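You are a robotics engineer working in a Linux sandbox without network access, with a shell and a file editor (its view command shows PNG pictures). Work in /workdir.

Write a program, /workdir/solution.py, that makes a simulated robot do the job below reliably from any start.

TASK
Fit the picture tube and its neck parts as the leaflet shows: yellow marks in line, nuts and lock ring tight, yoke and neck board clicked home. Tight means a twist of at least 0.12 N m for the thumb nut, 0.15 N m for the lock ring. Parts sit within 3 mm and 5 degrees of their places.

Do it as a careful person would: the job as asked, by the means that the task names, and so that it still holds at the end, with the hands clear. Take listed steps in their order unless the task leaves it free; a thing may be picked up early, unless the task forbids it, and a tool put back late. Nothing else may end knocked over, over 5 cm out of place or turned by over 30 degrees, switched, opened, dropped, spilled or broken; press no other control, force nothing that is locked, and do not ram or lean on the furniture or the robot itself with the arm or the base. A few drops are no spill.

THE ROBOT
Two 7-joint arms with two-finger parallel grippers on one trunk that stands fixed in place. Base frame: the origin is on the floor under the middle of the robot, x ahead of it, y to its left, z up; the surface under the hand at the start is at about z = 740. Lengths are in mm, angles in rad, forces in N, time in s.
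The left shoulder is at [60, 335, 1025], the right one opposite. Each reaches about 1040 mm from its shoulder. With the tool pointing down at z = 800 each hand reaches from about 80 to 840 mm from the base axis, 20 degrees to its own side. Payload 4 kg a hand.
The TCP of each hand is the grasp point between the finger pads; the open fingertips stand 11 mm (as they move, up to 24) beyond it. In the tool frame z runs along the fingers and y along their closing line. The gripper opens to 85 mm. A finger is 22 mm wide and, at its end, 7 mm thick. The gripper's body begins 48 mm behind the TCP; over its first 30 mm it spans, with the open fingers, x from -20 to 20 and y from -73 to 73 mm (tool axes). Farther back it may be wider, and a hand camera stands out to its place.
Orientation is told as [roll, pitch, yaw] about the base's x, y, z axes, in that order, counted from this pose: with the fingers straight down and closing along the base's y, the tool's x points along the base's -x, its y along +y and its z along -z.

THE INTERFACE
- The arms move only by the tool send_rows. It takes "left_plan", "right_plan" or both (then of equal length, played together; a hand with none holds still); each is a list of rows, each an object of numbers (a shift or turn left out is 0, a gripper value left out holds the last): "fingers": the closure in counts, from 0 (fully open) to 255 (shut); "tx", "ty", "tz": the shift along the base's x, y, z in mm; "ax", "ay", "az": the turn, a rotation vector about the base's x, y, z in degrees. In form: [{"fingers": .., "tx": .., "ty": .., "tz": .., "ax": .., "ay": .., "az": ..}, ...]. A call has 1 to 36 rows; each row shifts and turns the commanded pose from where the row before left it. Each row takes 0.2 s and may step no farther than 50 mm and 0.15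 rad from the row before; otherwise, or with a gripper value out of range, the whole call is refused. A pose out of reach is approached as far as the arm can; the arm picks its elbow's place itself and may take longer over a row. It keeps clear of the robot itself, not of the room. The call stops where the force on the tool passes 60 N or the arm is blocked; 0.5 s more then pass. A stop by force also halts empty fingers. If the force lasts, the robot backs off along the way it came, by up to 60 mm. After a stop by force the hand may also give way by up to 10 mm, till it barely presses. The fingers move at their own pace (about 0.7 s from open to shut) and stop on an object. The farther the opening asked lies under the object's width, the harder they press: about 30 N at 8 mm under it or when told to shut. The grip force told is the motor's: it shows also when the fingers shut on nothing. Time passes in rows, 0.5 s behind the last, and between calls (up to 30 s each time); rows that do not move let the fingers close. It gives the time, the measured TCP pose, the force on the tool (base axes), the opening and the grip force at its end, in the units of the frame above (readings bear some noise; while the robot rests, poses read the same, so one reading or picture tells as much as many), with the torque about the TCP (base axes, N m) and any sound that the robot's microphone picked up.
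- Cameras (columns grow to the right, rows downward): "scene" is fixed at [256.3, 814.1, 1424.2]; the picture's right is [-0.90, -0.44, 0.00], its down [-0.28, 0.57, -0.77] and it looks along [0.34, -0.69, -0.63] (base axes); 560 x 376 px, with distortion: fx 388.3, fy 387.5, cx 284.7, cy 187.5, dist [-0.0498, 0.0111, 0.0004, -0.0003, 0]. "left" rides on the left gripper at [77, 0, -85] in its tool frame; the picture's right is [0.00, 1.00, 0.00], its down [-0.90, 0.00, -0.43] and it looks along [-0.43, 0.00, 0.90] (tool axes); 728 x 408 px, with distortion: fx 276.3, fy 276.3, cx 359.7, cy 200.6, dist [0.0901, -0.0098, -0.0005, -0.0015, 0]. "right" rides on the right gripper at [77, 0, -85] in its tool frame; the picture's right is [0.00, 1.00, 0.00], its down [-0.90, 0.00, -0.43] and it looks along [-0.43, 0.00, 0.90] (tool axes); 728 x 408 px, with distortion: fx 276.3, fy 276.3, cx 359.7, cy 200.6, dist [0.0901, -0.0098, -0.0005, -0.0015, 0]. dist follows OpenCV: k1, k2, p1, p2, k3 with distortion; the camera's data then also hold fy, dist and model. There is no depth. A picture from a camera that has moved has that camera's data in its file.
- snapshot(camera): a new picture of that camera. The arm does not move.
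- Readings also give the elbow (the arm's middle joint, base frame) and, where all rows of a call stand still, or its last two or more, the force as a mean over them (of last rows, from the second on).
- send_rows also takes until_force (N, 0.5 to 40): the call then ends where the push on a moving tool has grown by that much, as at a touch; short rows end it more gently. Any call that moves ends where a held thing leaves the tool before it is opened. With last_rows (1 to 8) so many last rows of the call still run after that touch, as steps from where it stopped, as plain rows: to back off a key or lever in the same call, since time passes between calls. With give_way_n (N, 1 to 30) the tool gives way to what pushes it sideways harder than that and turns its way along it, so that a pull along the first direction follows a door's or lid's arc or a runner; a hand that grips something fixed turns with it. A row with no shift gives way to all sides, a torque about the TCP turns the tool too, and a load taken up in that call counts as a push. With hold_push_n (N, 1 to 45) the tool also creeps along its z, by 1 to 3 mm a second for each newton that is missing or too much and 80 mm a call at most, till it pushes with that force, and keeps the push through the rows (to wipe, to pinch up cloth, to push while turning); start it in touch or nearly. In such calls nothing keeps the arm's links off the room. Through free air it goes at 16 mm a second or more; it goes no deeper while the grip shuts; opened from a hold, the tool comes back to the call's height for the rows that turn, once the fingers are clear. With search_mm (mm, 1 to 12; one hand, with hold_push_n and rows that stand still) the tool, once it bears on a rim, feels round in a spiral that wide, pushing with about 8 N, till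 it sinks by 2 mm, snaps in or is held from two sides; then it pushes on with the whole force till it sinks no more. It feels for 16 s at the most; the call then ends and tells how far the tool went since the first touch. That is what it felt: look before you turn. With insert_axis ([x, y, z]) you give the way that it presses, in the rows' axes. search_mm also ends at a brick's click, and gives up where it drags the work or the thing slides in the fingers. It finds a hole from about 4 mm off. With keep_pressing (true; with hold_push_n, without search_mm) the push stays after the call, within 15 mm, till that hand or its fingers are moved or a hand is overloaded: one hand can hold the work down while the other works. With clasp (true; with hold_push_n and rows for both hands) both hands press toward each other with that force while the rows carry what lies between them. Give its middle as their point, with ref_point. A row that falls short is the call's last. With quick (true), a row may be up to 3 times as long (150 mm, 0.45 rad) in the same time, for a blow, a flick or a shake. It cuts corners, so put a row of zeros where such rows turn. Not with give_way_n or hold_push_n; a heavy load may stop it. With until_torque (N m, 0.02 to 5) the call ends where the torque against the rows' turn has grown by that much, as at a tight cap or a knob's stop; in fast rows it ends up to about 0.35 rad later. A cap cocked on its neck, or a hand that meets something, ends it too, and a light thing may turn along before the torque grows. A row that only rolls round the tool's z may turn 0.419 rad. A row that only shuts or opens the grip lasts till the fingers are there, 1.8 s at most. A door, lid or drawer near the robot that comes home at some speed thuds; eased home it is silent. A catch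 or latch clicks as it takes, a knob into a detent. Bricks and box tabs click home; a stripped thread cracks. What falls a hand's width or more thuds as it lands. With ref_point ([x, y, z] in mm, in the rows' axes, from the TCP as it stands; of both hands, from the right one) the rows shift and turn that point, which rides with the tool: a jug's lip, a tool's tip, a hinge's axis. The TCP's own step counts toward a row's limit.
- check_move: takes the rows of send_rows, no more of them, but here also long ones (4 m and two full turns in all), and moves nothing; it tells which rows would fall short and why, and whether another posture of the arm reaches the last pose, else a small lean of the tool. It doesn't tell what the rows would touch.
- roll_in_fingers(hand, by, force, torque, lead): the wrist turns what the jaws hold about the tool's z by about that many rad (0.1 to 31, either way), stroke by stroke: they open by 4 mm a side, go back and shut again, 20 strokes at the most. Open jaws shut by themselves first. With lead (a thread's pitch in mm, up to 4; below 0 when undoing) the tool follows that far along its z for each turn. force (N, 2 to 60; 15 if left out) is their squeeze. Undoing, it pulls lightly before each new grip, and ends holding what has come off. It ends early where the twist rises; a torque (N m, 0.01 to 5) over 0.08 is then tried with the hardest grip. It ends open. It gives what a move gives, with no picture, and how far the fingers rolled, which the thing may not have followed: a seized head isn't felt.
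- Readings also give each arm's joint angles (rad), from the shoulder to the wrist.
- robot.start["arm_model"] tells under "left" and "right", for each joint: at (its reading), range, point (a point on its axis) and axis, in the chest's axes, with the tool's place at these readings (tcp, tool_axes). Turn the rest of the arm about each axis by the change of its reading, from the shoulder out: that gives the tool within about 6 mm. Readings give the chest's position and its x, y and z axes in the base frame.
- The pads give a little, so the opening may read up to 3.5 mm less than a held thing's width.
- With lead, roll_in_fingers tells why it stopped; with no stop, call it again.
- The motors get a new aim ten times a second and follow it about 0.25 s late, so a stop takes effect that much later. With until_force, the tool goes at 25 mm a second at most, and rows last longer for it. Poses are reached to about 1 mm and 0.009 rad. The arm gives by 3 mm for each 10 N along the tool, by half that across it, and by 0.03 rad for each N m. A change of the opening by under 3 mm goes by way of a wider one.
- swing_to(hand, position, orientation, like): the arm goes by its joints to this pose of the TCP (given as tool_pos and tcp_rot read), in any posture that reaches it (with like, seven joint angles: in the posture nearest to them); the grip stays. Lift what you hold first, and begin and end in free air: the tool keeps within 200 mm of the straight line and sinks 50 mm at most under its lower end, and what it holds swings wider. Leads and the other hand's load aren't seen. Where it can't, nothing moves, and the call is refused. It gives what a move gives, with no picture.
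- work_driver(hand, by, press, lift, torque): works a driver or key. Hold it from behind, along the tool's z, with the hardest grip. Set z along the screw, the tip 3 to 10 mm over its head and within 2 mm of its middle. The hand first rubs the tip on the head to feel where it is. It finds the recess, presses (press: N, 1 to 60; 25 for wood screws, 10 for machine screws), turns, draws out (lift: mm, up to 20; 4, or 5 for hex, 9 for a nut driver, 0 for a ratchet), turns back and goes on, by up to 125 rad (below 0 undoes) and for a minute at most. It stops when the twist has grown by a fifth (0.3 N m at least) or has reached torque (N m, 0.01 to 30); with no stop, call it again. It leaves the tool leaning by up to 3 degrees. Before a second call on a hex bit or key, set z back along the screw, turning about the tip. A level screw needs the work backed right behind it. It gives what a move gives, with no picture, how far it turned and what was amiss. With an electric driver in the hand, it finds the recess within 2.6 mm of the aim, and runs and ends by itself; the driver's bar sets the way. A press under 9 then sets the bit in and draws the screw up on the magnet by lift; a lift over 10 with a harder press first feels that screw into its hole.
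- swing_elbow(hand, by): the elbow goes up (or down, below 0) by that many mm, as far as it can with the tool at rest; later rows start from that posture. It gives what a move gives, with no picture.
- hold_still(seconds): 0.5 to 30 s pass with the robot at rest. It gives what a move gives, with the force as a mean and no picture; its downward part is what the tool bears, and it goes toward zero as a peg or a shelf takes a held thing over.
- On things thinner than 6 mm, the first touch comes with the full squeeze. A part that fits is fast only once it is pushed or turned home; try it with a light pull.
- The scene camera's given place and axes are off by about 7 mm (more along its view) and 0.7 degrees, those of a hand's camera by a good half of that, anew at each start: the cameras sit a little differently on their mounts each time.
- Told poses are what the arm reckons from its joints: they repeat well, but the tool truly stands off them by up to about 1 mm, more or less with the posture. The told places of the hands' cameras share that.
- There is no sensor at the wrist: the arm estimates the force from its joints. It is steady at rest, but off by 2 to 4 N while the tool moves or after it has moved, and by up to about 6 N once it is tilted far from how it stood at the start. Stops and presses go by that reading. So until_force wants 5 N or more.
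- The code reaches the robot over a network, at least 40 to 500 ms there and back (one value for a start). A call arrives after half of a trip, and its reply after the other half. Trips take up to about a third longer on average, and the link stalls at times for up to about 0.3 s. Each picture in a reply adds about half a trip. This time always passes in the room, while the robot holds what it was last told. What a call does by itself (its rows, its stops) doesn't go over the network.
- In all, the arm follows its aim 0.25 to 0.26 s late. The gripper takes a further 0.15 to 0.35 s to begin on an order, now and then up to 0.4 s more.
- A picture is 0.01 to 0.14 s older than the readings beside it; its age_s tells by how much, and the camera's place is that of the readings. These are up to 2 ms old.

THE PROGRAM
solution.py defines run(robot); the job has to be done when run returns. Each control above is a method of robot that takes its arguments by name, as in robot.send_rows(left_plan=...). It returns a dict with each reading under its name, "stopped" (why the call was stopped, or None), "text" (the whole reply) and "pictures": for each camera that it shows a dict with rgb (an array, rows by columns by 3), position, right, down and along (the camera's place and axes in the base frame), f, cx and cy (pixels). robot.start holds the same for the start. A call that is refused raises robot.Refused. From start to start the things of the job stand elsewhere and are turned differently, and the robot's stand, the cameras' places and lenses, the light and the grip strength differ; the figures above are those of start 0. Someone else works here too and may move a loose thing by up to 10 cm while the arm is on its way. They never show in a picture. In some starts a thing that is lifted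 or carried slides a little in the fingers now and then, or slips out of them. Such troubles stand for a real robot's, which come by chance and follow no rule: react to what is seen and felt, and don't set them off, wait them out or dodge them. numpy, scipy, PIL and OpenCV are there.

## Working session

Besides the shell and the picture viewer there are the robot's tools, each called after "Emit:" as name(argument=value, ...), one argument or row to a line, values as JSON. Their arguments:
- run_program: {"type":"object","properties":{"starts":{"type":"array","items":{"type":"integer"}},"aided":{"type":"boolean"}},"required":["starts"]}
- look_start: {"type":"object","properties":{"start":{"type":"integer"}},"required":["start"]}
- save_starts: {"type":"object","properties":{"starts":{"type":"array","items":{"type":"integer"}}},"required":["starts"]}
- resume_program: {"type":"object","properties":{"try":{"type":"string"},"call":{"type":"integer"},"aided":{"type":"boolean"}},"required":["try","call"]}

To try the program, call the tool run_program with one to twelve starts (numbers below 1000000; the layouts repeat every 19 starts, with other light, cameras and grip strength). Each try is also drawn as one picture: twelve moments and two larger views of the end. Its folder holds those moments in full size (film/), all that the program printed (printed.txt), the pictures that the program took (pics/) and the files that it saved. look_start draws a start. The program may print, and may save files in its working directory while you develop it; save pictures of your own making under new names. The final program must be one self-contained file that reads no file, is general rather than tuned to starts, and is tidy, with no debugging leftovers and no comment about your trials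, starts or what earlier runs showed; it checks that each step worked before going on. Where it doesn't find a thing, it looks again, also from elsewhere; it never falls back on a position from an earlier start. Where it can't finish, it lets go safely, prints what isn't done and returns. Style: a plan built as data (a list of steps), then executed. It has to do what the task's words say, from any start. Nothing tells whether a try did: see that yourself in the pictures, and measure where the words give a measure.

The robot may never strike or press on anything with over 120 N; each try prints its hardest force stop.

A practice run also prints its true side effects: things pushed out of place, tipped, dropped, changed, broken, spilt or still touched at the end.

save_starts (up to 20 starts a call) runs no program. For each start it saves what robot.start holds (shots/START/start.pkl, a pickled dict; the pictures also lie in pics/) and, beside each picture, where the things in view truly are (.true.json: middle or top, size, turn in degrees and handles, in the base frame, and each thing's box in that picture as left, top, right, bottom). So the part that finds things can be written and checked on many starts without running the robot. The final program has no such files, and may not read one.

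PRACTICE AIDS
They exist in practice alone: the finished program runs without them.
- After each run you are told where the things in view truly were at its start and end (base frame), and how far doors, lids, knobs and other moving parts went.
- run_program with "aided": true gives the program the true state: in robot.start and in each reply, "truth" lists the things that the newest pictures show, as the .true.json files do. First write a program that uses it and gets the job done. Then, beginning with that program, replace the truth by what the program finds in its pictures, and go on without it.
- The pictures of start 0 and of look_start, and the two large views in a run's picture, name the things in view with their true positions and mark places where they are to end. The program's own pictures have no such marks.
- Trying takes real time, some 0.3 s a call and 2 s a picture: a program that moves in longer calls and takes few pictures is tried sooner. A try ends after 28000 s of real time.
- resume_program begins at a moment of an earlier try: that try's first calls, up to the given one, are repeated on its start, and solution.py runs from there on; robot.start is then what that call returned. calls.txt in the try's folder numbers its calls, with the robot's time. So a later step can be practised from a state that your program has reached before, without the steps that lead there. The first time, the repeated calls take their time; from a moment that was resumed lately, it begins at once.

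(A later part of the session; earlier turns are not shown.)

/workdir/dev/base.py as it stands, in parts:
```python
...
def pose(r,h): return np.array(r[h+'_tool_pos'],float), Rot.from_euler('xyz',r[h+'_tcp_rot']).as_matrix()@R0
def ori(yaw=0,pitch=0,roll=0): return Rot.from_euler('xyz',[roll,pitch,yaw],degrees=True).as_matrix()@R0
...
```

View /workdir/dev/lf4.png

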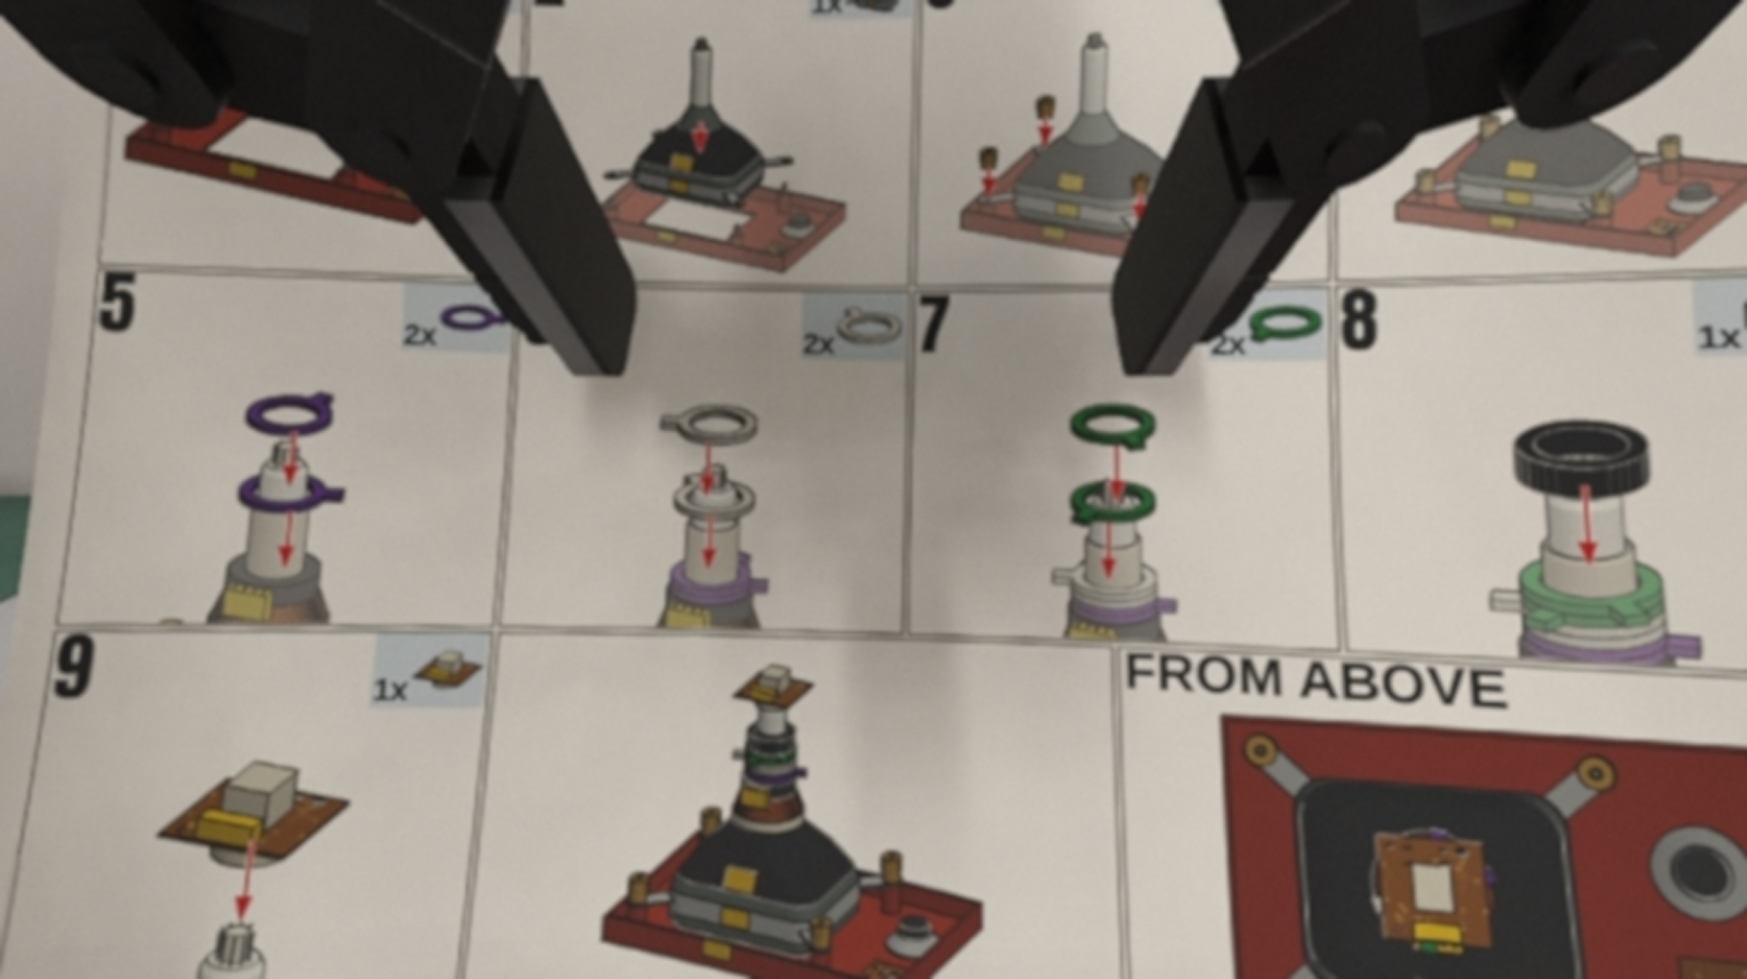

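View /workdir/dev/lf9.png

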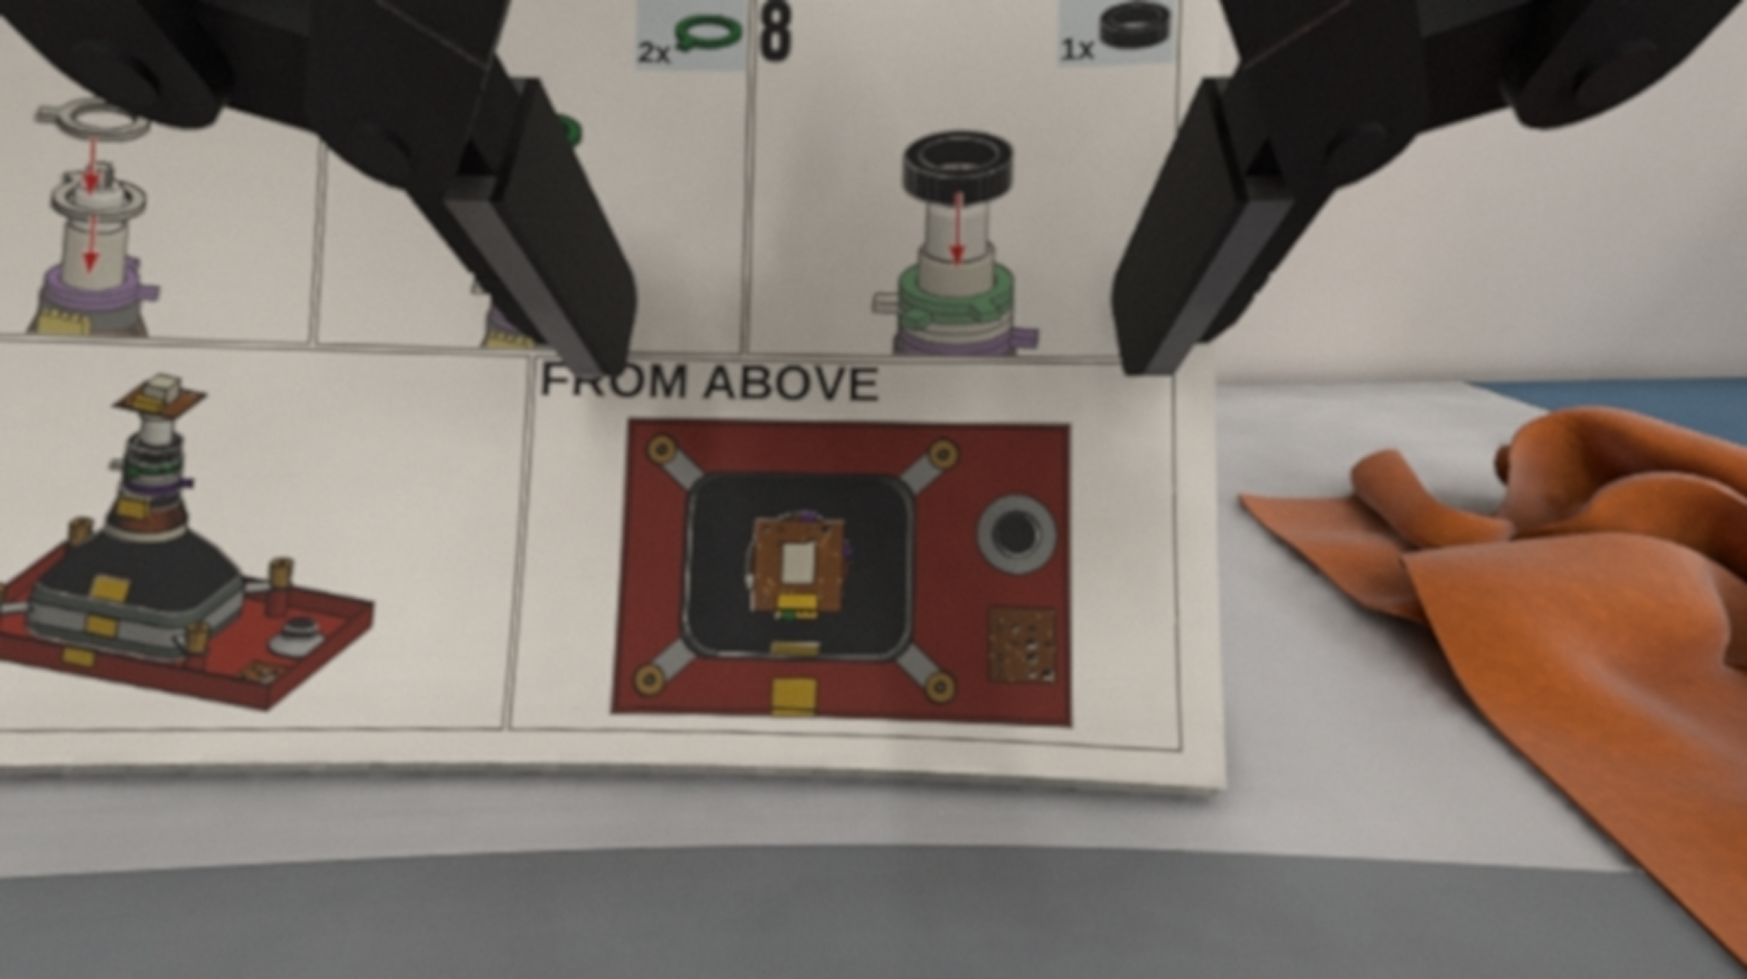

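View /workdir/dev/lf1.png

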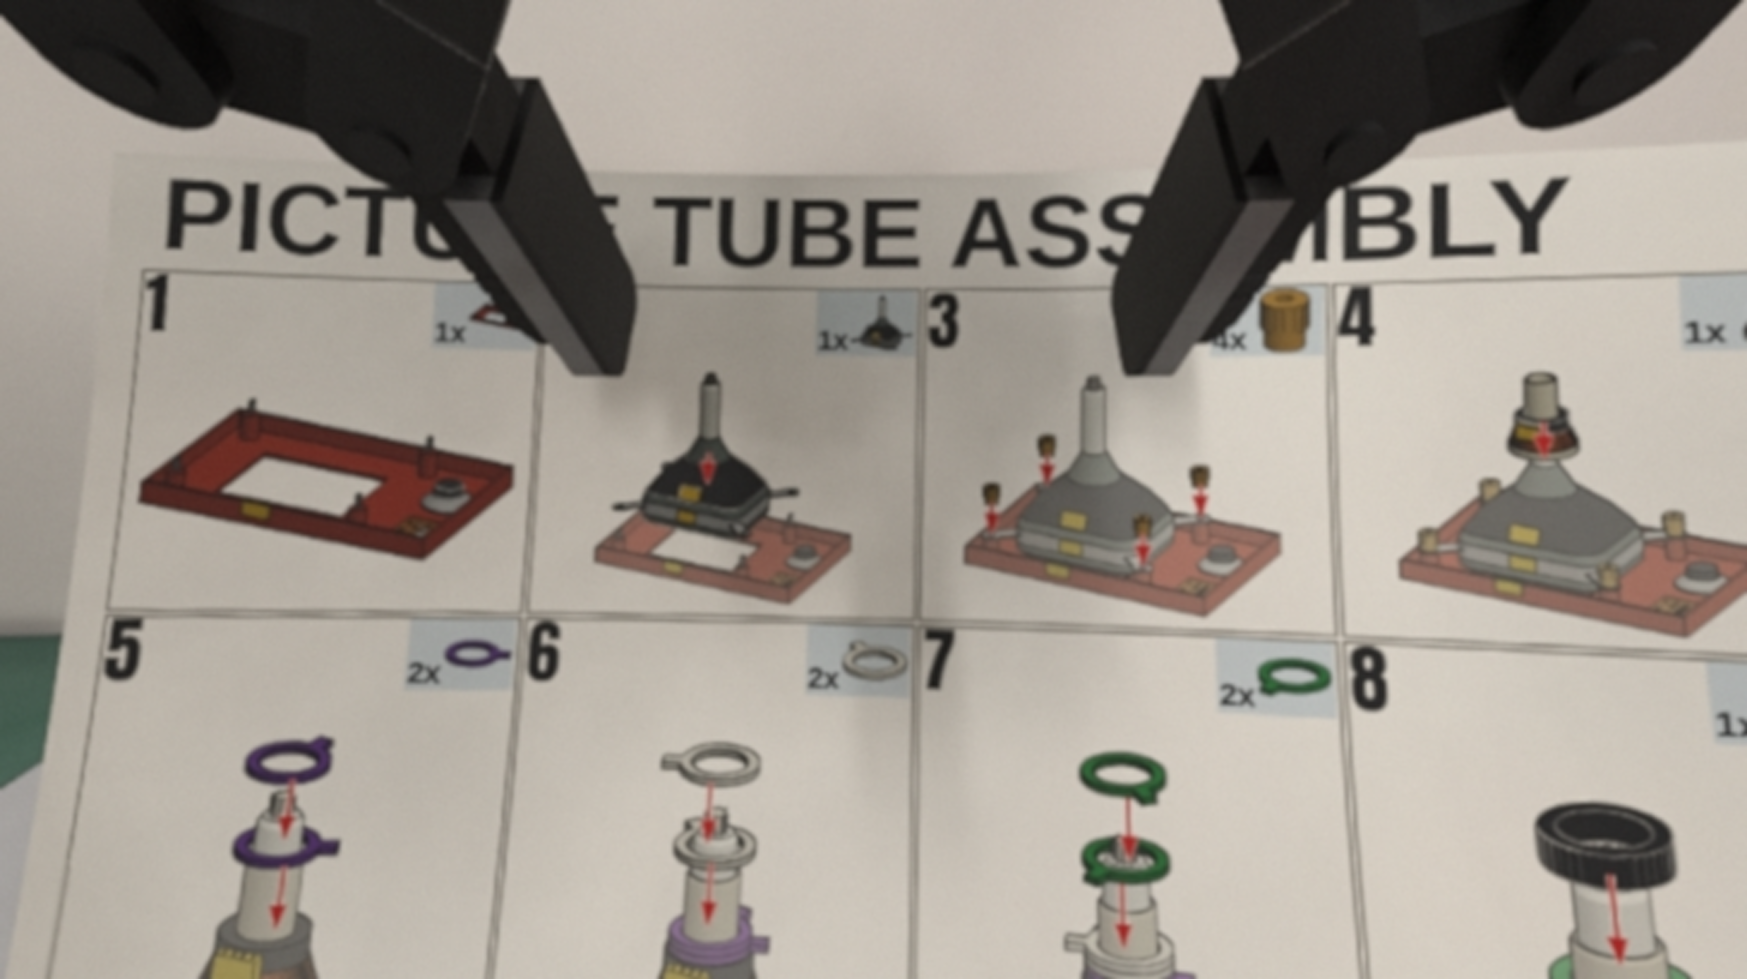

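```bash
cd /workdir; python3 - <<'E'
import sys; sys.path.insert(0,'dev')
from base import *
for s in range(19):
    st=pickle.load(open(f'shots/{s}/start.pkl','rb')); o=[]
    for c in('left','right'):
        p=st['pictures'][c]; g=cv2.cvtColor(p['rgb'],cv2.COLOR_RGB2GRAY).astype(np.float32)
        g1=cv2.GaussianBlur(g,(0,0),0.6); g3=cv2.GaussianBlur(g,(0,0),2)
        m=lambda g:np.percentile(np.hypot(cv2.Sobel(g,5,1,0),cv2.Sobel(g,5,0,1)),99.5)
        R=pose(st,c)[1]
        o.append(f"{c} sharp {m(g1)/m(g3):.2f} mean {p['rgb'].mean((0,1)).round()} c {p['cx']} {p['cy']} {p['dist'][:2]} q {np.round(st[c+'_joint angles'],1)} off {(R.T@(p['position']-pose(st,c)[0])).round(1)}")
    print(s,o[0]);print('  ',o[1])
E
```

```text
0 left sharp 1.85 mean [139. 125. 114.] c 359.7 200.6 [ 0.0901 -0.0098] q [-0.1  0.6 -0.7  1.4  0.4  1.3  2.5] off [ 77.6   0.2 -84.6]
   right sharp 2.19 mean [133. 119. 107.] c 359.7 200.6 [ 0.0901 -0.0098] q [-0.4  0.6 -1.1  1.4  0.5  1.5  2.5] off [ 76.2  -0.4 -85.2]
1 left sharp 1.91 mean [124. 115. 110.] c 359.7 200.6 [ 0.0901 -0.0098] q [ 0.2  0.6 -0.5  1.3  0.3  1.3  2.5] off [ 77.4   0.2 -84.5]
   right sharp 2.03 mean [ 99. 102. 102.] c 359.7 200.6 [ 0.0901 -0.0098] q [ 0.5  0.5  0.9  1.5 -0.4  1.4 -2.7] off [ 76.2  -0.  -85.2]
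2 left sharp 1.85 mean [114. 112. 103.] c 359.7 200.6 [ 0.0901 -0.0098] q [ 0.6  0.7 -0.1  0.7  0.   1.7  2.5] off [ 77.    0.7 -84.5]
   right sharp 1.99 mean [ 98. 101. 100.] c 359.7 200.6 [ 0.0901 -0.0098] q [ 0.4  0.5  1.   1.4 -0.5  1.5 -2.5] off [ 77.4  -0.9 -85.1]
3 left sharp 2.22 mean [107. 107. 106.] c 359.7 200.6 [ 0.0901 -0.0098] q [ 0.4  0.7 -0.3  0.8  0.2  1.7  2.5] off [ 76.9   1.  -84.5]
   right sharp 1.86 mean [124. 122. 121.] c 359.7 200.6 [ 0.0901 -0.0098] q [ 2.1 -0.7  1.4  1.6  0.6  1.6  2.4] off [ 77.3  -0.7 -85.4]
4 left sharp 1.77 mean [119. 111. 100.] c 359.7 200.6 [ 0.0901 -0.0098] q [ 0.4  0.6 -0.3  0.9  0.2  1.7  2.5] off [ 77.1   0.8 -84.6]
   right sharp 1.96 mean [116. 117. 114.] c 359.7 200.6 [ 0.0901 -0.0098] q [-0.8  0.6 -1.5  1.6  0.6  1.5  2.4] off [ 76.8  -0.8 -85.3]
5 left sharp 1.95 mean [118. 117. 112.] c 359.7 200.6 [ 0.0901 -0.0098] q [ 0.2  0.4 -0.4  1.4  0.2  1.4  2.5] off [ 77.1  -0.3 -84.6]
   right sharp 1.77 mean [103. 105. 106.] c 359.7 200.6 [ 0.0901 -0.0098] q [ 0.3  0.5  0.9  1.5 -0.4  1.4 -2.5] off [ 76.1   0.3 -84.9]
6 left sharp 1.71 mean [142. 135. 132.] c 359.7 200.6 [ 0.0901 -0.0098] q [ 0.4  0.5 -0.3  1.4  0.1  1.3  2.4] off [ 76.5   0.6 -84.4]
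   right sharp 1.94 mean [152. 147. 150.] c 359.7 200.6 [ 0.0901 -0.0098] q [ 0.6  0.4  1.3  1.6 -0.4  1.4 -2.4] off [ 77.   -0.5 -85.3]
7 left sharp 2.14 mean [134. 126. 121.] c 359.7 200.6 [ 0.0901 -0.0098] q [ 0.1  0.5 -0.5  1.3  0.2  1.4  2.6] off [ 77.3   0.2 -84.5]
   right sharp 2.20 mean [133. 115. 105.] c 359.7 200.6 [ 0.0901 -0.0098] q [ 2.1 -0.6  1.4  1.6  0.6  1.6  2.5] off [ 75.9  -0.5 -85.2]
8 left sharp 1.78 mean [134. 128. 127.] c 359.7 200.6 [ 0.0901 -0.0098] q [ 0.1  0.6 -0.6  1.3  0.3  1.4  2.5] off [ 76.5   0.6 -84.2]
   right sharp 1.90 mean [153. 146. 143.] c 359.7 200.6 [ 0.0901 -0.0098] q [-0.6  0.6 -1.4  1.5  0.6  1.5  2.4] off [ 77.7  -0.5 -84.9]
9 left sharp 1.79 mean [145. 147. 148.] c 359.7 200.6 [ 0.0901 -0.0098] q [ 0.2  0.6 -0.5  1.2  0.3  1.4  2.5] off [ 76.3  -0.1 -84.4]
   right sharp 2.05 mean [125. 127. 130.] c 359.7 200.6 [ 0.0901 -0.0098] q [ 0.5  0.6  1.   1.5 -0.5  1.3 -2.7] off [ 77.6   0.1 -85. ]
10 left sharp 2.11 mean [110. 114. 109.] c 359.7 200.6 [ 0.0901 -0.0098] q [ 0.3  0.4 -0.4  1.3  0.1  1.5  2.5] off [ 76.1  -0.2 -84.4]
   right sharp 1.98 mean [117. 118. 116.] c 359.7 200.6 [ 0.0901 -0.0098] q [-0.8  0.5 -1.5  1.5  0.5  1.6  2.5] off [ 77.3   0.6 -85.3]
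11 left sharp 1.68 mean [119. 117. 116.] c 359.7 200.6 [ 0.0901 -0.0098] q [ 0.1  0.6 -0.6  1.3  0.3  1.3  2.5] off [ 77.2   0.1 -84.3]
   right sharp 1.76 mean [114. 118. 122.] c 359.7 200.6 [ 0.0901 -0.0098] q [ 0.4  0.7  1.2  1.4 -0.7  1.5 -2.4] off [ 76.5  -0.5 -85.1]
12 left sharp 1.66 mean [117. 111. 108.] c 359.7 200.6 [ 0.0901 -0.0098] q [-0.5  0.5 -1.   1.6  0.4  1.3  2.5] off [ 76.2   0.8 -84.2]
   right sharp 1.78 mean [106. 106. 109.] c 359.7 200.6 [ 0.0901 -0.0098] q [-0.3  0.6 -0.9  1.5  0.4  1.3  2.5] off [ 77.   -0.5 -85.1]
13 left sharp 2.11 mean [128. 124. 119.] c 359.7 200.6 [ 0.0901 -0.0098] q [ 2.4 -0.7  1.5  1.6  0.7  1.6  2.3] off [ 76.8   0.8 -84.3]
   right sharp 2.07 mean [125. 122. 123.] c 359.7 200.6 [ 0.0901 -0.0098] q [-0.2  0.5 -0.8  1.4  0.4  1.4  2.5] off [ 76.6  -0.5 -85.2]
14 left sharp 1.78 mean [120. 111.  98.] c 359.7 200.6 [ 0.0901 -0.0098] q [-0.   0.5 -0.6  1.4  0.3  1.3  2.6] off [ 75.8  -0.3 -84.4]
   right sharp 1.78 mean [119. 114. 106.] c 359.7 200.6 [ 0.0901 -0.0098] q [-0.2  0.6 -0.8  1.5  0.4  1.3  2.5] off [ 77.6   0.4 -85.4]
15 left sharp 2.25 mean [134. 128. 123.] c 359.7 200.6 [ 0.0901 -0.0098] q [-0.1  0.5 -0.7  1.4  0.4  1.3  2.5] off [ 76.    0.5 -84.2]
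   right sharp 2.26 mean [148. 143. 130.] c 359.7 200.6 [ 0.0901 -0.0098] q [-0.2  0.5 -0.8  1.3  0.4  1.4  2.5] off [ 77.7  -0.1 -84.9]
16 left sharp 2.11 mean [122. 120. 116.] c 359.7 200.6 [ 0.0901 -0.0098] q [ 0.7  0.3 -0.1  1.5  0.   1.3  2.3] off [ 76.6  -1.2 -84.6]
   right sharp 2.07 mean [127. 123. 124.] c 359.7 200.6 [ 0.0901 -0.0098] q [ 0.2  0.6  0.9  1.3 -0.4  1.5 -2.4] off [ 76.6   0.8 -85.2]
17 left sharp 1.90 mean [131. 123. 114.] c 359.7 200.6 [ 0.0901 -0.0098] q [ 0.7  0.4 -0.1  1.5  0.   1.3  2.3] off [ 76.3   0.7 -84.5]
   right sharp 2.27 mean [120. 118. 115.] c 359.7 200.6 [ 0.0901 -0.0098] q [-0.8  0.6 -1.5  1.5  0.6  1.6  2.5] off [ 77.9  -0.2 -85. ]
18 left sharp 1.92 mean [114. 107.  97.] c 359.7 200.6 [ 0.0901 -0.0098] q [ 0.3  0.4 -0.4  1.4  0.2  1.4  2.4] off [ 77.    0.5 -84.6]
   right sharp 1.99 mean [119. 111. 103.] c 359.7 200.6 [ 0.0901 -0.0098] q [-0.6  0.5 -1.1  1.5  0.5  1.4  2.6] off [ 76.7  -0.7 -85.3]
```

```bash
cd /workdir; cat >> dev/base.py <<'E'
class Arm2(Arm):
    yaw=0.; pitch=0.
    def to(s,p=None,yaw=None,pitch=None,f=None,step=45,astep=8,**kw):
        p=s.p if p is None else np.array(p,float); yaw=s.yaw if yaw is None else yaw; pitch=s.pitch if pitch is None else pitch
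        n=max(1,int(np.ceil(max(np.linalg.norm(p-s.p)/step,np.hypot(yaw-s.yaw,pitch-s.pitch)/astep))))
        rows=[]; Rp=s.R
        for i in range(1,n+1):
            Ri=ori(s.yaw+(yaw-s.yaw)*i/n,s.pitch+(pitch-s.pitch)*i/n)
            row=dict(zip(['tx','ty','tz','ax','ay','az'],[float(v) for v in np.r_[(p-s.p)/n,Rot.from_matrix(Ri@Rp.T).as_rotvec(degrees=True)]])); Rp=Ri
            if f is not None: row['fingers']=f
            rows.append(row)
        for i in range(0,n,36):
            s.last=s.r.send_rows(**{s.h+'_plan':rows[i:i+36]},**kw)
            if s.last['stopped']: break
        s.p,s.R,s.yaw,s.pitch=p,Rp,yaw,pitch
        q,Q=pose(s.last,s.h)
        if s.last['stopped'] or np.linalg.norm(q-p)>4:
            print('STOP',s.last['stopped'],q,p,s.last['text']); s.p,s.R=q,Q
        return s.last
    def view(s,T,d,yaw,pitch,name,off=12):
        R=ori(yaw,pitch); a=np.radians(25.5-off); C=np.array(T)-d*(R@np.array([-np.sin(a),0,np.cos(a)]))
        r=s.to(C-R@np.array([77,0,-85.]),yaw,pitch)
        q=s.r.snapshot(camera=s.h); q['read']={k:v for k,v in r.items() if k not in('pictures','truth')}
        pickle.dump(q,open(name+'.pkl','wb'))
        print(name,r[s.h+'_tool_pos'],yaw,pitch,r[s.h+'_joint angles'],r[s.h+'_elbow'],r[s.h+'_force'],r['time'])
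E
(cat dev/base.py; cat <<'E'
def run(robot):
    L=Arm2(robot,'left'); R=Arm2(robot,'right')
    R.to([450,-450,1080])
    print(R.last['text'])
    k=0
    for T,d,ya,pi in [([650,60,760],230,0,0),([650,60,760],230,0,-25),([650,60,760],230,90,0),([650,60,760],230,180,0),([650,60,760],230,90,-10),([650,60,760],230,0,10),
         ([585,165,770],140,0,-20),([585,165,770],140,0,-45),([585,10,770],140,0,-45),([585,85,770],150,0,-30)]:
        L.view(T,d,ya,pi,'front%d'%k); k+=1
    k=0
    for T,d,ya,pi in [([510,194,749],135,0,-45),([510,194,749],135,0,-20),([510,194,749],135,0,0)]:
        L.view(T,d,ya,pi,'nut%d'%k); k+=1
    L.to([470,300,950],0,-20)
    k=0
    for T,d,ya,pi in [([651,340,810],230,0,-55),([651,340,880],170,0,-70),([651,340,925],145,0,-70),([651,340,930],145,0,-40),([651,340,930],135,0,0),([651,340,930],135,90,0),([651,340,930],135,180,0),([651,340,930],135,270,0),([651,340,850],230,270,-20),([651,340,850],230,180,-10),([651,340,850],230,90,-30),([651,340,850],230,0,-20),([651,340,850],230,0,10)]:
        L.view(T,d,ya,pi,'tube%d'%k); k+=1
    L.to([450,350,1100],0,0)
    R.to([450,-150,950])
    k=0
    for T,d,ya,pi in [([519,-63,755],140,0,10),([519,-63,755],140,0,-20),([519,-63,755],150,0,-50),([519,-63,755],140,-90,-30),([519,-63,755],140,-180,-20),([519,-63,755],140,-90,0)]:
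        R.view(T,d,ya,pi,'board%d'%k); k+=1
    k=0
    for T,d,ya,pi in [([597,-164,758],140,0,10),([597,-164,758],140,0,-20),([478,-164,758],150,0,-50),([717,-130,754],140,0,-20),([717,-130,754],150,0,-45),([805,-44,777],170,0,-45),([805,-44,790],160,0,-25)]:
        R.view(T,d,ya,pi,'ring%d'%k); k+=1
E
) > solution.py
```

```text
(no output)
```

Emit:
run_program(
  starts=[15],
  aided=true,
)

```text
start 15: the program crashed; ended at 23 s after 14 calls; force stops 0; side effects: none; picture: runs/004_start15/film.png
truly, at the start (base frame, mm): television front middle [650.0, 60.0, 760.0], turned -90.0 degrees; picture tube middle [651.0, 340.0, 846.0], turned -84.0 degrees; purple magnet ring middle [539.0, -164.0, 758.0], turned 80.0 degrees; purple magnet ring middle [597.0, -263.0, 758.0], turned -100.0 degrees; white magnet ring middle [478.0, -164.0, 758.0], turned 92.0 degrees; white magnet ring middle [538.0, -263.0, 758.0], turned -88.0 degrees; green magnet ring middle [479.0, -263.0, 758.0], turned -76.0 degrees; green magnet ring middle [597.0, -164.0, 758.0], turned 104.0 degrees; thumb nut middle [535.0, 471.0, 749.0], turned -25.0 degrees; thumb nut middle [549.0, 380.0, 757.0], turned 115.0 degrees; thumb nut middle [791.0, 105.0, 749.0], turned 50.0 degrees; thumb nut middle [510.0, 194.0, 749.0], turned -90.0 degrees; deflection yoke middle [805.0, -44.0, 777.0], turned -115.0 degrees; lock ring middle [717.0, -130.0, 754.0], turned -18.0 degrees; neck board middle [519.0, -63.0, 754.0], turned 165.0 degrees; ring board middle [608.0, -214.0, 749.0], turned -90.0 degrees
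truly, at the end (base frame, mm): television front middle [650.0, 60.0, 760.0], turned -90.0 degrees; picture tube middle [651.0, 340.0, 846.0], turned -84.0 degrees; purple magnet ring middle [539.0, -164.0, 758.0], turned 80.0 degrees; purple magnet ring middle [597.0, -263.0, 758.0], turned -100.0 degrees; white magnet ring middle [478.0, -164.0, 758.0], turned 92.0 degrees; white magnet ring middle [538.0, -263.0, 758.0], turned -88.0 degrees; green magnet ring middle [479.0, -263.0, 758.0], turned -76.0 degrees; green magnet ring middle [597.0, -164.0, 758.0], turned 104.0 degrees; thumb nut middle [535.0, 471.0, 749.0], turned -25.0 degrees; thumb nut middle [549.0, 380.0, 757.0], turned 115.0 degrees; thumb nut middle [791.0, 105.0, 749.0], turned 50.0 degrees; thumb nut middle [510.0, 194.0, 749.0], turned -90.0 degrees; deflection yoke middle [805.0, -44.0, 777.0], turned -115.0 degrees; lock ring middle [717.0, -130.0, 754.0], turned -18.0 degrees; neck board middle [519.0, -63.0, 754.0], turned 165.0 degrees; picture tube leaflet middle [966.0, 105.0, 873.0], turned -89.0 degrees
] 4.7
front1 [612.2, 60.0, 895.6] 0 -25 [0.316, 0.675, -0.407, 1.569, 0.792, 0.714, 1.991] [310.1, 254.1, 1355.2] [0.5, -2.3, -1.0] 7.0
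front2 [649.9, 82.7, 899.6] 90 0 [0.305, 0.93, -0.243, 0.883, 0.202, 1.346, 1.072] [381.9, 234.0, 1278.0] [-0.3, -1.2, 0.7] 10.8
front3 [626.6, 60.2, 898.8] 180 0 [0.478, 0.88, 0.086, 0.963, -0.07, 1.299, -0.41] [351.0, 186.0, 1293.0] [-0.2, -0.2, 0.8] 14.5
front4 [650.0, 58.0, 901.6] 90 -10 [0.463, 1.04, -0.136, 0.639, 0.265, 1.56, 1.019] [387.1, 173.0, 1238.2] [-0.2, -0.9, 1.1] 18.3
STOP None [687.9  59.7 893.3] [697.02893779  60.         892.49143495] time: 22.1
left_tool_pos: [687.9, 59.7, 893.3]
left_tcp_rot: [-0.003, 0.122, 0.227]
left_force: [0.7, -0.7, 2.2]
left_wrist_torque: [0.13, 0.0, -0.05]
left_finger_gap: 85.3
left_grip_force: 0.1
left_joint angles: [0.365, 1.318, -0.386, 0.047, 0.305, 1.878, 2.512]
left_elbow: [442.1, 190.0, 1133.0]
left hand out of reach, approached as far as the arm can: row 11 (row 11: joint 4 at its end (1 is at the shoulder); short by 4.0 mm and 0.105 rad)
right_tool_pos: [450.5, -449.4, 1079.3]
right_tcp_rot: [-0.002, -0.002, -0.002]
right_force: [0.3, -1.3, 0.1]
right_wrist_torque: [0.18, -0.07, 0.18]
right_finger_gap: 85.3
right_grip_force: 0.1
right_joint angles: [-1.042, 0.429, -1.131, 1.459, 0.387, 1.496, 3.058]
right_elbow: [137.8, -481.0, 1410.0]
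left joints allow a turn about the tool's z of: [0.524, -5.585]
chest position: [-0.1, -0.1, 1024.8]
chest axes: [[1.0, 0.0, 0.0], [0.0, 1.0, 0.0], [0.0, 0.0, 1.0]]
front5 [687.9, 59.7, 893.3] 0 10 [0.365, 1.318, -0.386, 0.047, 0.305, 1.878, 2.512] [442.1, 190.0, 1133.0] [0.7, -0.7, 2.2] 22.1
Traceback (most recent call last):
  File "solution.py", line 71, in run
    L.view(T,d,ya,pi,'front%d'%k); k+=1
    ~~~~~~^^^^^^^^^^^^^^^^^^^^^^^
  File "solution.py", line 60, in view
    r=s.to(C-R@np.array([77,0,-85.]),yaw,pitch)
  File "solution.py", line 51, in to
    s.last=s.r.send_rows(**{s.h+'_plan':rows[i:i+36]},**kw)
           ~~~~~~~~~~~~~^^^^^^^^^^^^^^^^^^^^^^^^^^^^^^^^^^^
Refused: row 1 steps farther than a row can; nothing moved
```

```bash
cd /workdir; python3 - <<'E'
s=open('dev/base.py').read()
s=s.replace("""        n=max(1,int(np.ceil(max(np.linalg.norm(p-s.p)/step,np.hypot(yaw-s.yaw,pitch-s.pitch)/astep))))
""","""        res=Rot.from_matrix(s.R@ori(s.yaw,s.pitch).T).as_rotvec(degrees=True)
        n=max(1,int(np.ceil(max(np.linalg.norm(p-s.p)/step,(np.linalg.norm(res)+np.hypot(yaw-s.yaw,pitch-s.pitch))/astep))))
""").replace("Ri=ori(s.yaw+","Ri=Rot.from_rotvec(res*(1-i/n),degrees=True).as_matrix()@ori(s.yaw+").replace("q,p,s.last['text'])","q,p,[l for l in s.last['text'].split(chr(10)) if 'reach' in l or 'allow' in l])")
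open('dev/base.py','w').write(s)
t=open('solution.py').read(); t=t[t.index('def run(robot)'):].replace(",([650,60,760],230,0,10)","").replace(",([651,340,850],230,0,10)","").replace("R.to([450,-450,1080])\n    print(R.last['text'])","R.to([480,-300,1080])").replace("([597,-164,758],140,0,10)","([597,-164,758],140,0,0)")
open('solution.py','w').write(s+t)
E
```

```text
(no output)
```

Emit:
run_program(
  starts=[15],
  aided=true,
)

```text
start 15: the program ran to its end; ended at 124 s after 78 calls; force stops 0; side effects: none; picture: runs/005_start15/film.png
truly, at the start (base frame, mm): television front middle [650.0, 60.0, 760.0], turned -90.0 degrees; picture tube middle [651.0, 340.0, 846.0], turned -84.0 degrees; purple magnet ring middle [539.0, -164.0, 758.0], turned 80.0 degrees; purple magnet ring middle [597.0, -263.0, 758.0], turned -100.0 degrees; white magnet ring middle [478.0, -164.0, 758.0], turned 92.0 degrees; white magnet ring middle [538.0, -263.0, 758.0], turned -88.0 degrees; green magnet ring middle [479.0, -263.0, 758.0], turned -76.0 degrees; green magnet ring middle [597.0, -164.0, 758.0], turned 104.0 degrees; thumb nut middle [535.0, 471.0, 749.0], turned -25.0 degrees; thumb nut middle [549.0, 380.0, 757.0], turned 115.0 degrees; thumb nut middle [791.0, 105.0, 749.0], turned 50.0 degrees; thumb nut middle [510.0, 194.0, 749.0], turned -90.0 degrees; deflection yoke middle [805.0, -44.0, 777.0], turned -115.0 degrees; lock ring middle [717.0, -130.0, 754.0], turned -18.0 degrees; neck board middle [519.0, -63.0, 754.0], turned 165.0 degrees; ring board middle [608.0, -214.0, 749.0], turned -90.0 degrees
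truly, at the end (base frame, mm): television front middle [650.0, 60.0, 760.0], turned -90.0 degrees; picture tube middle [651.0, 340.0, 846.0], turned -84.0 degrees; purple magnet ring middle [539.0, -164.0, 758.0], turned 80.0 degrees; purple magnet ring middle [597.0, -263.0, 758.0], turned -100.0 degrees; white magnet ring middle [478.0, -164.0, 758.0], turned 92.0 degrees; white magnet ring middle [538.0, -263.0, 758.0], turned -88.0 degrees; green magnet ring middle [479.0, -263.0, 758.0], turned -76.0 degrees; thumb nut middle [535.0, 471.0, 749.0], turned -25.0 degrees; thumb nut middle [549.0, 380.0, 757.0], turned 115.0 degrees; thumb nut middle [791.0, 105.0, 749.0], turned 50.0 degrees; thumb nut middle [510.0, 194.0, 749.0], turned -90.0 degrees; deflection yoke middle [805.0, -44.0, 777.0], turned -115.0 degrees; lock ring middle [717.0, -130.0, 754.0], turned -18.0 degrees; neck board middle [519.0, -63.0, 754.0], turned 165.0 degrees; picture tube leaflet middle [966.0, 105.0, 873.0], turned -89.0 degrees; screen cloth middle [909.0, -272.0, 753.0], its own corners [[791.0, -376.0, 741.0], [1002.0, -376.0, 741.0], [1019.0, -179.0, 744.0], [801.0, -174.0, 742.0]], 43% lying open
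ube6 [604.2, 340.2, 974.9] 180 0 [0.021, 0.611, 0.077, 1.232, -0.047, 1.3, 0.052] [302.0, 330.1, 1369.0] [0.8, -0.4, 1.7] 59.9
tube7 [649.9, 293.9, 975.2] 270 0 [0.25, 0.745, 0.426, 1.023, -0.29, 1.424, -1.452] [340.0, 264.9, 1332.2] [-1.0, 0.2, 0.8] 63.6
tube8 [650.1, 364.1, 987.9] 270 -20 [-0.113, 0.787, 0.291, 0.939, -0.534, 1.571, -1.194] [357.0, 370.1, 1320.8] [-1.1, -2.1, 0.1] 66.3
tube9 [650.9, 339.8, 990.9] 180 -10 [0.033, 0.906, 0.178, 0.63, -0.127, 1.791, 0.075] [392.2, 323.8, 1282.9] [0.9, -0.4, 1.2] 70.7
tube10 [649.7, 291.0, 982.4] 90 -30 [0.363, 0.833, 0.113, 0.923, 0.424, 1.546, 1.25] [353.0, 224.1, 1307.1] [-0.5, -0.8, 0.6] 74.5
tube11 [625.0, 340.0, 988.3] 0 -20 [-0.332, 0.466, -0.457, 1.564, 0.295, 0.817, 2.932] [234.0, 396.2, 1401.9] [1.4, -2.5, 0.0] 78.3
board0 [571.5, -62.3, 796.5] 0 10 [0.169, 1.096, -0.665, 1.07, 0.508, 1.297, 2.391] [428.0, -273.9, 1220.8] [1.5, -0.2, 1.8] 84.5
board1 [543.5, -63.0, 817.4] 0 -20 [0.408, 0.71, -0.312, 1.768, 0.838, 0.55, 1.824] [313.1, -227.1, 1345.1] [2.3, 1.4, -0.7] 87.3
board2 [500.4, -62.1, 825.6] 0 -50 [1.728, 1.244, 1.312, 2.258, 0.862, -0.494, 1.063] [6.8, 67.1, 1154.0] [2.5, 0.8, -0.8] 90.7
board3 [518.8, -76.4, 820.3] -90 -30 [0.892, 0.995, 0.361, 1.173, 0.112, 1.33, 0.885] [287.0, -58.0, 1252.1] [0.4, 0.8, -0.9] 94.8
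board4 [495.4, -63.0, 816.8] -180 -20 [0.691, 0.963, 0.492, 1.222, -0.518, 1.408, -0.138] [331.8, -113.8, 1262.0] [-1.2, -0.8, 0.3] 98.7
board5 [519.2, -107.2, 805.1] -90 0 [0.545, 0.745, 0.154, 1.602, -0.145, 0.805, 1.248] [308.0, -186.9, 1333.1] [0.3, 0.5, 1.5] 102.4
ring0 [640.9, -163.5, 807.0] 0 0 [0.154, 0.944, -0.262, 1.182, 0.246, 1.047, 2.709] [397.0, -283.9, 1272.9] [0.2, -0.7, 1.1] 106.9
ring1 [621.0, -164.2, 818.7] 0 -20 [0.237, 0.723, -0.175, 1.695, 0.552, 0.459, 2.325] [330.9, -270.1, 1341.0] [0.6, 0.1, 0.2] 108.9
ring2 [458.8, -162.0, 827.4] 0 -50 [0.012, 1.419, -1.374, 2.532, 2.154, 2.053, 0.672] [475.0, -336.2, 1094.0] [2.8, 0.4, 0.2] 114.7
ring3 [740.4, -129.4, 814.9] 0 -20 [-0.131, 1.438, -1.557, 1.143, 1.738, 1.433, 2.117] [471.0, -396.0, 1087.0] [1.2, 0.9, 0.7] 117.6
ring4 [702.8, -129.7, 824.4] 0 -45 [-0.239, 1.422, -1.417, 1.751, 2.244, 1.391, 1.503] [461.1, -438.9, 1093.9] [2.9, 1.2, -1.8] 119.7
ring5 [774.2, -43.5, 858.4] 0 -45 [-0.009, 1.41, -1.445, 1.326, 2.157, 1.328, 1.707] [474.1, -345.0, 1098.0] [1.3, 0.4, -0.7] 121.6
ring6 [810.3, -42.9, 869.1] 0 -25 [0.169, 1.395, -1.539, 0.651, 1.759, 1.396, 2.307] [468.8, -272.0, 1104.9] [-0.3, 1.4, 0.2] 123.8
```

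```bash
cd /workdir; cat > dev/mont.py <<'E'
import sys; sys.path.insert(0,'/workdir/dev')
from base import *
def load(d,n):
    r=pickle.load(open(f'{d}/{n}.pkl','rb')); return list(r['pictures'].values())[0]
def mont(d,names,box=None,sc=1,cols=3,out='/workdir/dev/v.png',flip=True):
    ims=[]
    for n in names:
        im=load(d,n)['rgb'][:,:,::-1]
        if box: im=im[box[1]:box[3],box[0]:box[2]]
        if flip: im=im[::-1,::-1]
        im=cv2.resize(im,None,fx=sc,fy=sc,interpolation=cv2.INTER_CUBIC); cv2.putText(im,n,(5,20),0,0.6,(0,255,255),1); ims.append(im)
    while len(ims)%cols: ims.append(np.zeros_like(im))
    cv2.imwrite(out,np.vstack([np.hstack(ims[i:i+cols]) for i in range(0,len(ims),cols)]))
E
python3 - <<'E'
import sys; sys.path.insert(0,'dev')
from mont import *
d='runs/005_start15'
mont(d,['tube%d'%i for i in (0,1,2,3,4,5,8,9,10)],(180,0,540,320),1.6,3,'dev/v.png')
mont(d,['front0','front1','front2','front5','front6','front8'],(160,0,560,320),1.45,3,'dev/v2.png')
E
head -30 runs/005_start15/printed.txt
```

```text
front0 [672.8, 59.3, 898.6] 0 0 [0.262, 1.077, -0.576, 0.651, 0.499, 1.503, 2.543] [418.1, 240.9, 1227.0] [-0.8, -1.2, 1.6] 3.2
front1 [612.1, 60.6, 895.8] 0 -25 [0.318, 0.674, -0.405, 1.571, 0.794, 0.71, 1.988] [308.8, 254.0, 1354.9] [1.9, -1.6, -1.0] 5.4
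front2 [649.7, 82.5, 898.5] 90 0 [0.304, 0.934, -0.246, 0.881, 0.201, 1.346, 1.075] [383.1, 234.8, 1277.2] [0.4, -0.4, 1.3] 9.1
front3 [626.5, 60.2, 898.8] 180 0 [0.48, 0.88, 0.087, 0.965, -0.066, 1.3, -0.41] [350.0, 185.0, 1293.1] [-0.1, -0.1, 0.1] 12.9
front4 [649.6, 58.9, 902.0] 90 -10 [0.464, 1.038, -0.136, 0.641, 0.267, 1.56, 1.019] [386.0, 173.0, 1239.1] [-0.6, -1.3, 0.3] 16.6
front5 [608.8, 163.8, 834.9] 0 -20 [0.098, 0.709, -0.401, 1.719, 0.787, 0.552, 2.138] [331.0, 308.9, 1346.0] [1.0, -2.8, -0.1] 20.3
front6 [580.0, 165.3, 838.5] 0 -45 [1.199, 0.911, 1.049, 2.229, 0.649, -0.504, 1.77] [190.1, 20.0, 1278.0] [-1.4, -3.0, -0.4] 24.0
front7 [579.3, 8.8, 838.7] 0 -45 [1.342, 0.897, 0.819, 1.901, 0.618, -0.005, 1.593] [142.2, 9.1, 1283.9] [0.9, -1.2, -1.3] 26.2
front8 [590.1, 83.8, 844.0] 0 -30 [0.707, 0.653, 0.192, 1.831, 0.637, 0.274, 1.976] [258.8, 168.3, 1358.0] [0.6, -2.3, -0.8] 28.8
nut0 [508.5, 192.5, 814.6] 0 -45 [1.15, 0.878, 0.89, 2.475, 0.26, -0.688, 2.173] [200.9, 35.0, 1290.0] [0.0, -2.5, -1.3] 31.3
nut1 [536.8, 192.8, 808.0] 0 -20 [0.318, 0.606, -0.054, 2.014, 0.688, 0.25, 2.136] [289.2, 259.9, 1371.1] [0.6, -0.9, 0.0] 33.9
nut2 [554.9, 191.8, 795.3] 0 0 [0.031, 0.813, -0.396, 1.58, 0.387, 0.827, 2.559] [364.0, 325.9, 1316.0] [0.9, -0.5, 1.1] 35.9
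tube0 [551.1, 339.0, 908.4] 0 -55 [0.202, 0.49, 0.319, 2.531, 0.201, -0.841, 2.936] [257.1, 294.8, 1395.1] [-0.6, -3.2, -1.0] 42.5
STOP None [566.4 339.2 921. ] [588.30220834 340.         942.52916596] ['left hand out of reach, approached as far as the arm can: row 1 (row 1: joint 4, 7 at its end (1 is at the shoulder); short by 7.0 mm and 0.052 rad)', "left joints allow a turn about the tool's z of: [0.0, -6.283]"]
tube1 [566.4, 339.2, 921.0] 0 -70 [0.045, 0.517, 0.119, 2.527, 0.098, -0.944, 3.06] [269.0, 326.1, 1390.0] [-1.5, -2.6, -1.9] 44.5
tube2 [611.9, 339.3, 983.8] 0 -70 [0.216, 0.496, 0.339, 2.457, 0.155, -1.028, 2.941] [258.0, 291.9, 1394.0] [-0.8, -3.5, -0.8] 46.9
tube3 [646.7, 340.0, 999.8] 0 -40 [-0.374, 0.367, -0.456, 1.871, 0.616, 0.276, 2.604] [196.3, 390.2, 1419.0] [0.7, -3.3, -0.8] 49.8
tube4 [694.7, 339.9, 975.1] 0 0 [-0.195, 0.918, -0.565, 0.738, 0.438, 1.562, 2.972] [384.9, 401.0, 1283.0] [0.2, 0.2, 1.7] 52.4
tube5 [649.1, 385.1, 975.5] 90 0 [-0.215, 0.75, -0.271, 1.002, 0.187, 1.408, 1.56] [337.8, 396.1, 1334.0] [0.5, -1.6, 0.4] 56.1
tube6 [604.2, 340.2, 974.9] 180 0 [0.021, 0.611, 0.077, 1.232, -0.047, 1.3, 0.052] [302.0, 330.1, 1369.0] [0.8, -0.4, 1.7] 59.9
tube7 [649.9, 293.9, 975.2] 270 0 [0.25, 0.745, 0.426, 1.023, -0.29, 1.424, -1.452] [340.0, 264.9, 1332.2] [-1.0, 0.2, 0.8] 63.6
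tube8 [650.1, 364.1, 987.9] 270 -20 [-0.113, 0.787, 0.291, 0.939, -0.534, 1.571, -1.194] [357.0, 370.1, 1320.8] [-1.1, -2.1, 0.1] 66.3
tube9 [650.9, 339.8, 990.9] 180 -10 [0.033, 0.906, 0.178, 0.63, -0.127, 1.791, 0.075] [392.2, 323.8, 1282.9] [0.9, -0.4, 1.2] 70.7
tube10 [649.7, 291.0, 982.4] 90 -30 [0.363, 0.833, 0.113, 0.923, 0.424, 1.546, 1.25] [353.0, 224.1, 1307.1] [-0.5, -0.8, 0.6] 74.5
tube11 [625.0, 340.0, 988.3] 0 -20 [-0.332, 0.466, -0.457, 1.564, 0.295, 0.817, 2.932] [234.0, 396.2, 1401.9] [1.4, -2.5, 0.0] 78.3
board0 [571.5, -62.3, 796.5] 0 10 [0.169, 1.096, -0.665, 1.07, 0.508, 1.297, 2.391] [428.0, -273.9, 1220.8] [1.5, -0.2, 1.8] 84.5
board1 [543.5, -63.0, 817.4] 0 -20 [0.408, 0.71, -0.312, 1.768, 0.838, 0.55, 1.824] [313.1, -227.1, 1345.1] [2.3, 1.4, -0.7] 87.3
board2 [500.4, -62.1, 825.6] 0 -50 [1.728, 1.244, 1.312, 2.258, 0.862, -0.494, 1.063] [6.8, 67.1, 1154.0] [2.5, 0.8, -0.8] 90.7
board3 [518.8, -76.4, 820.3] -90 -30 [0.892, 0.995, 0.361, 1.173, 0.112, 1.33, 0.885] [287.0, -58.0, 1252.1] [0.4, 0.8, -0.9] 94.8
board4 [495.4, -63.0, 816.8] -180 -20 [0.691, 0.963, 0.492, 1.222, -0.518, 1.408, -0.138] [331.8, -113.8, 1262.0] [-1.2, -0.8, 0.3] 98.7
```

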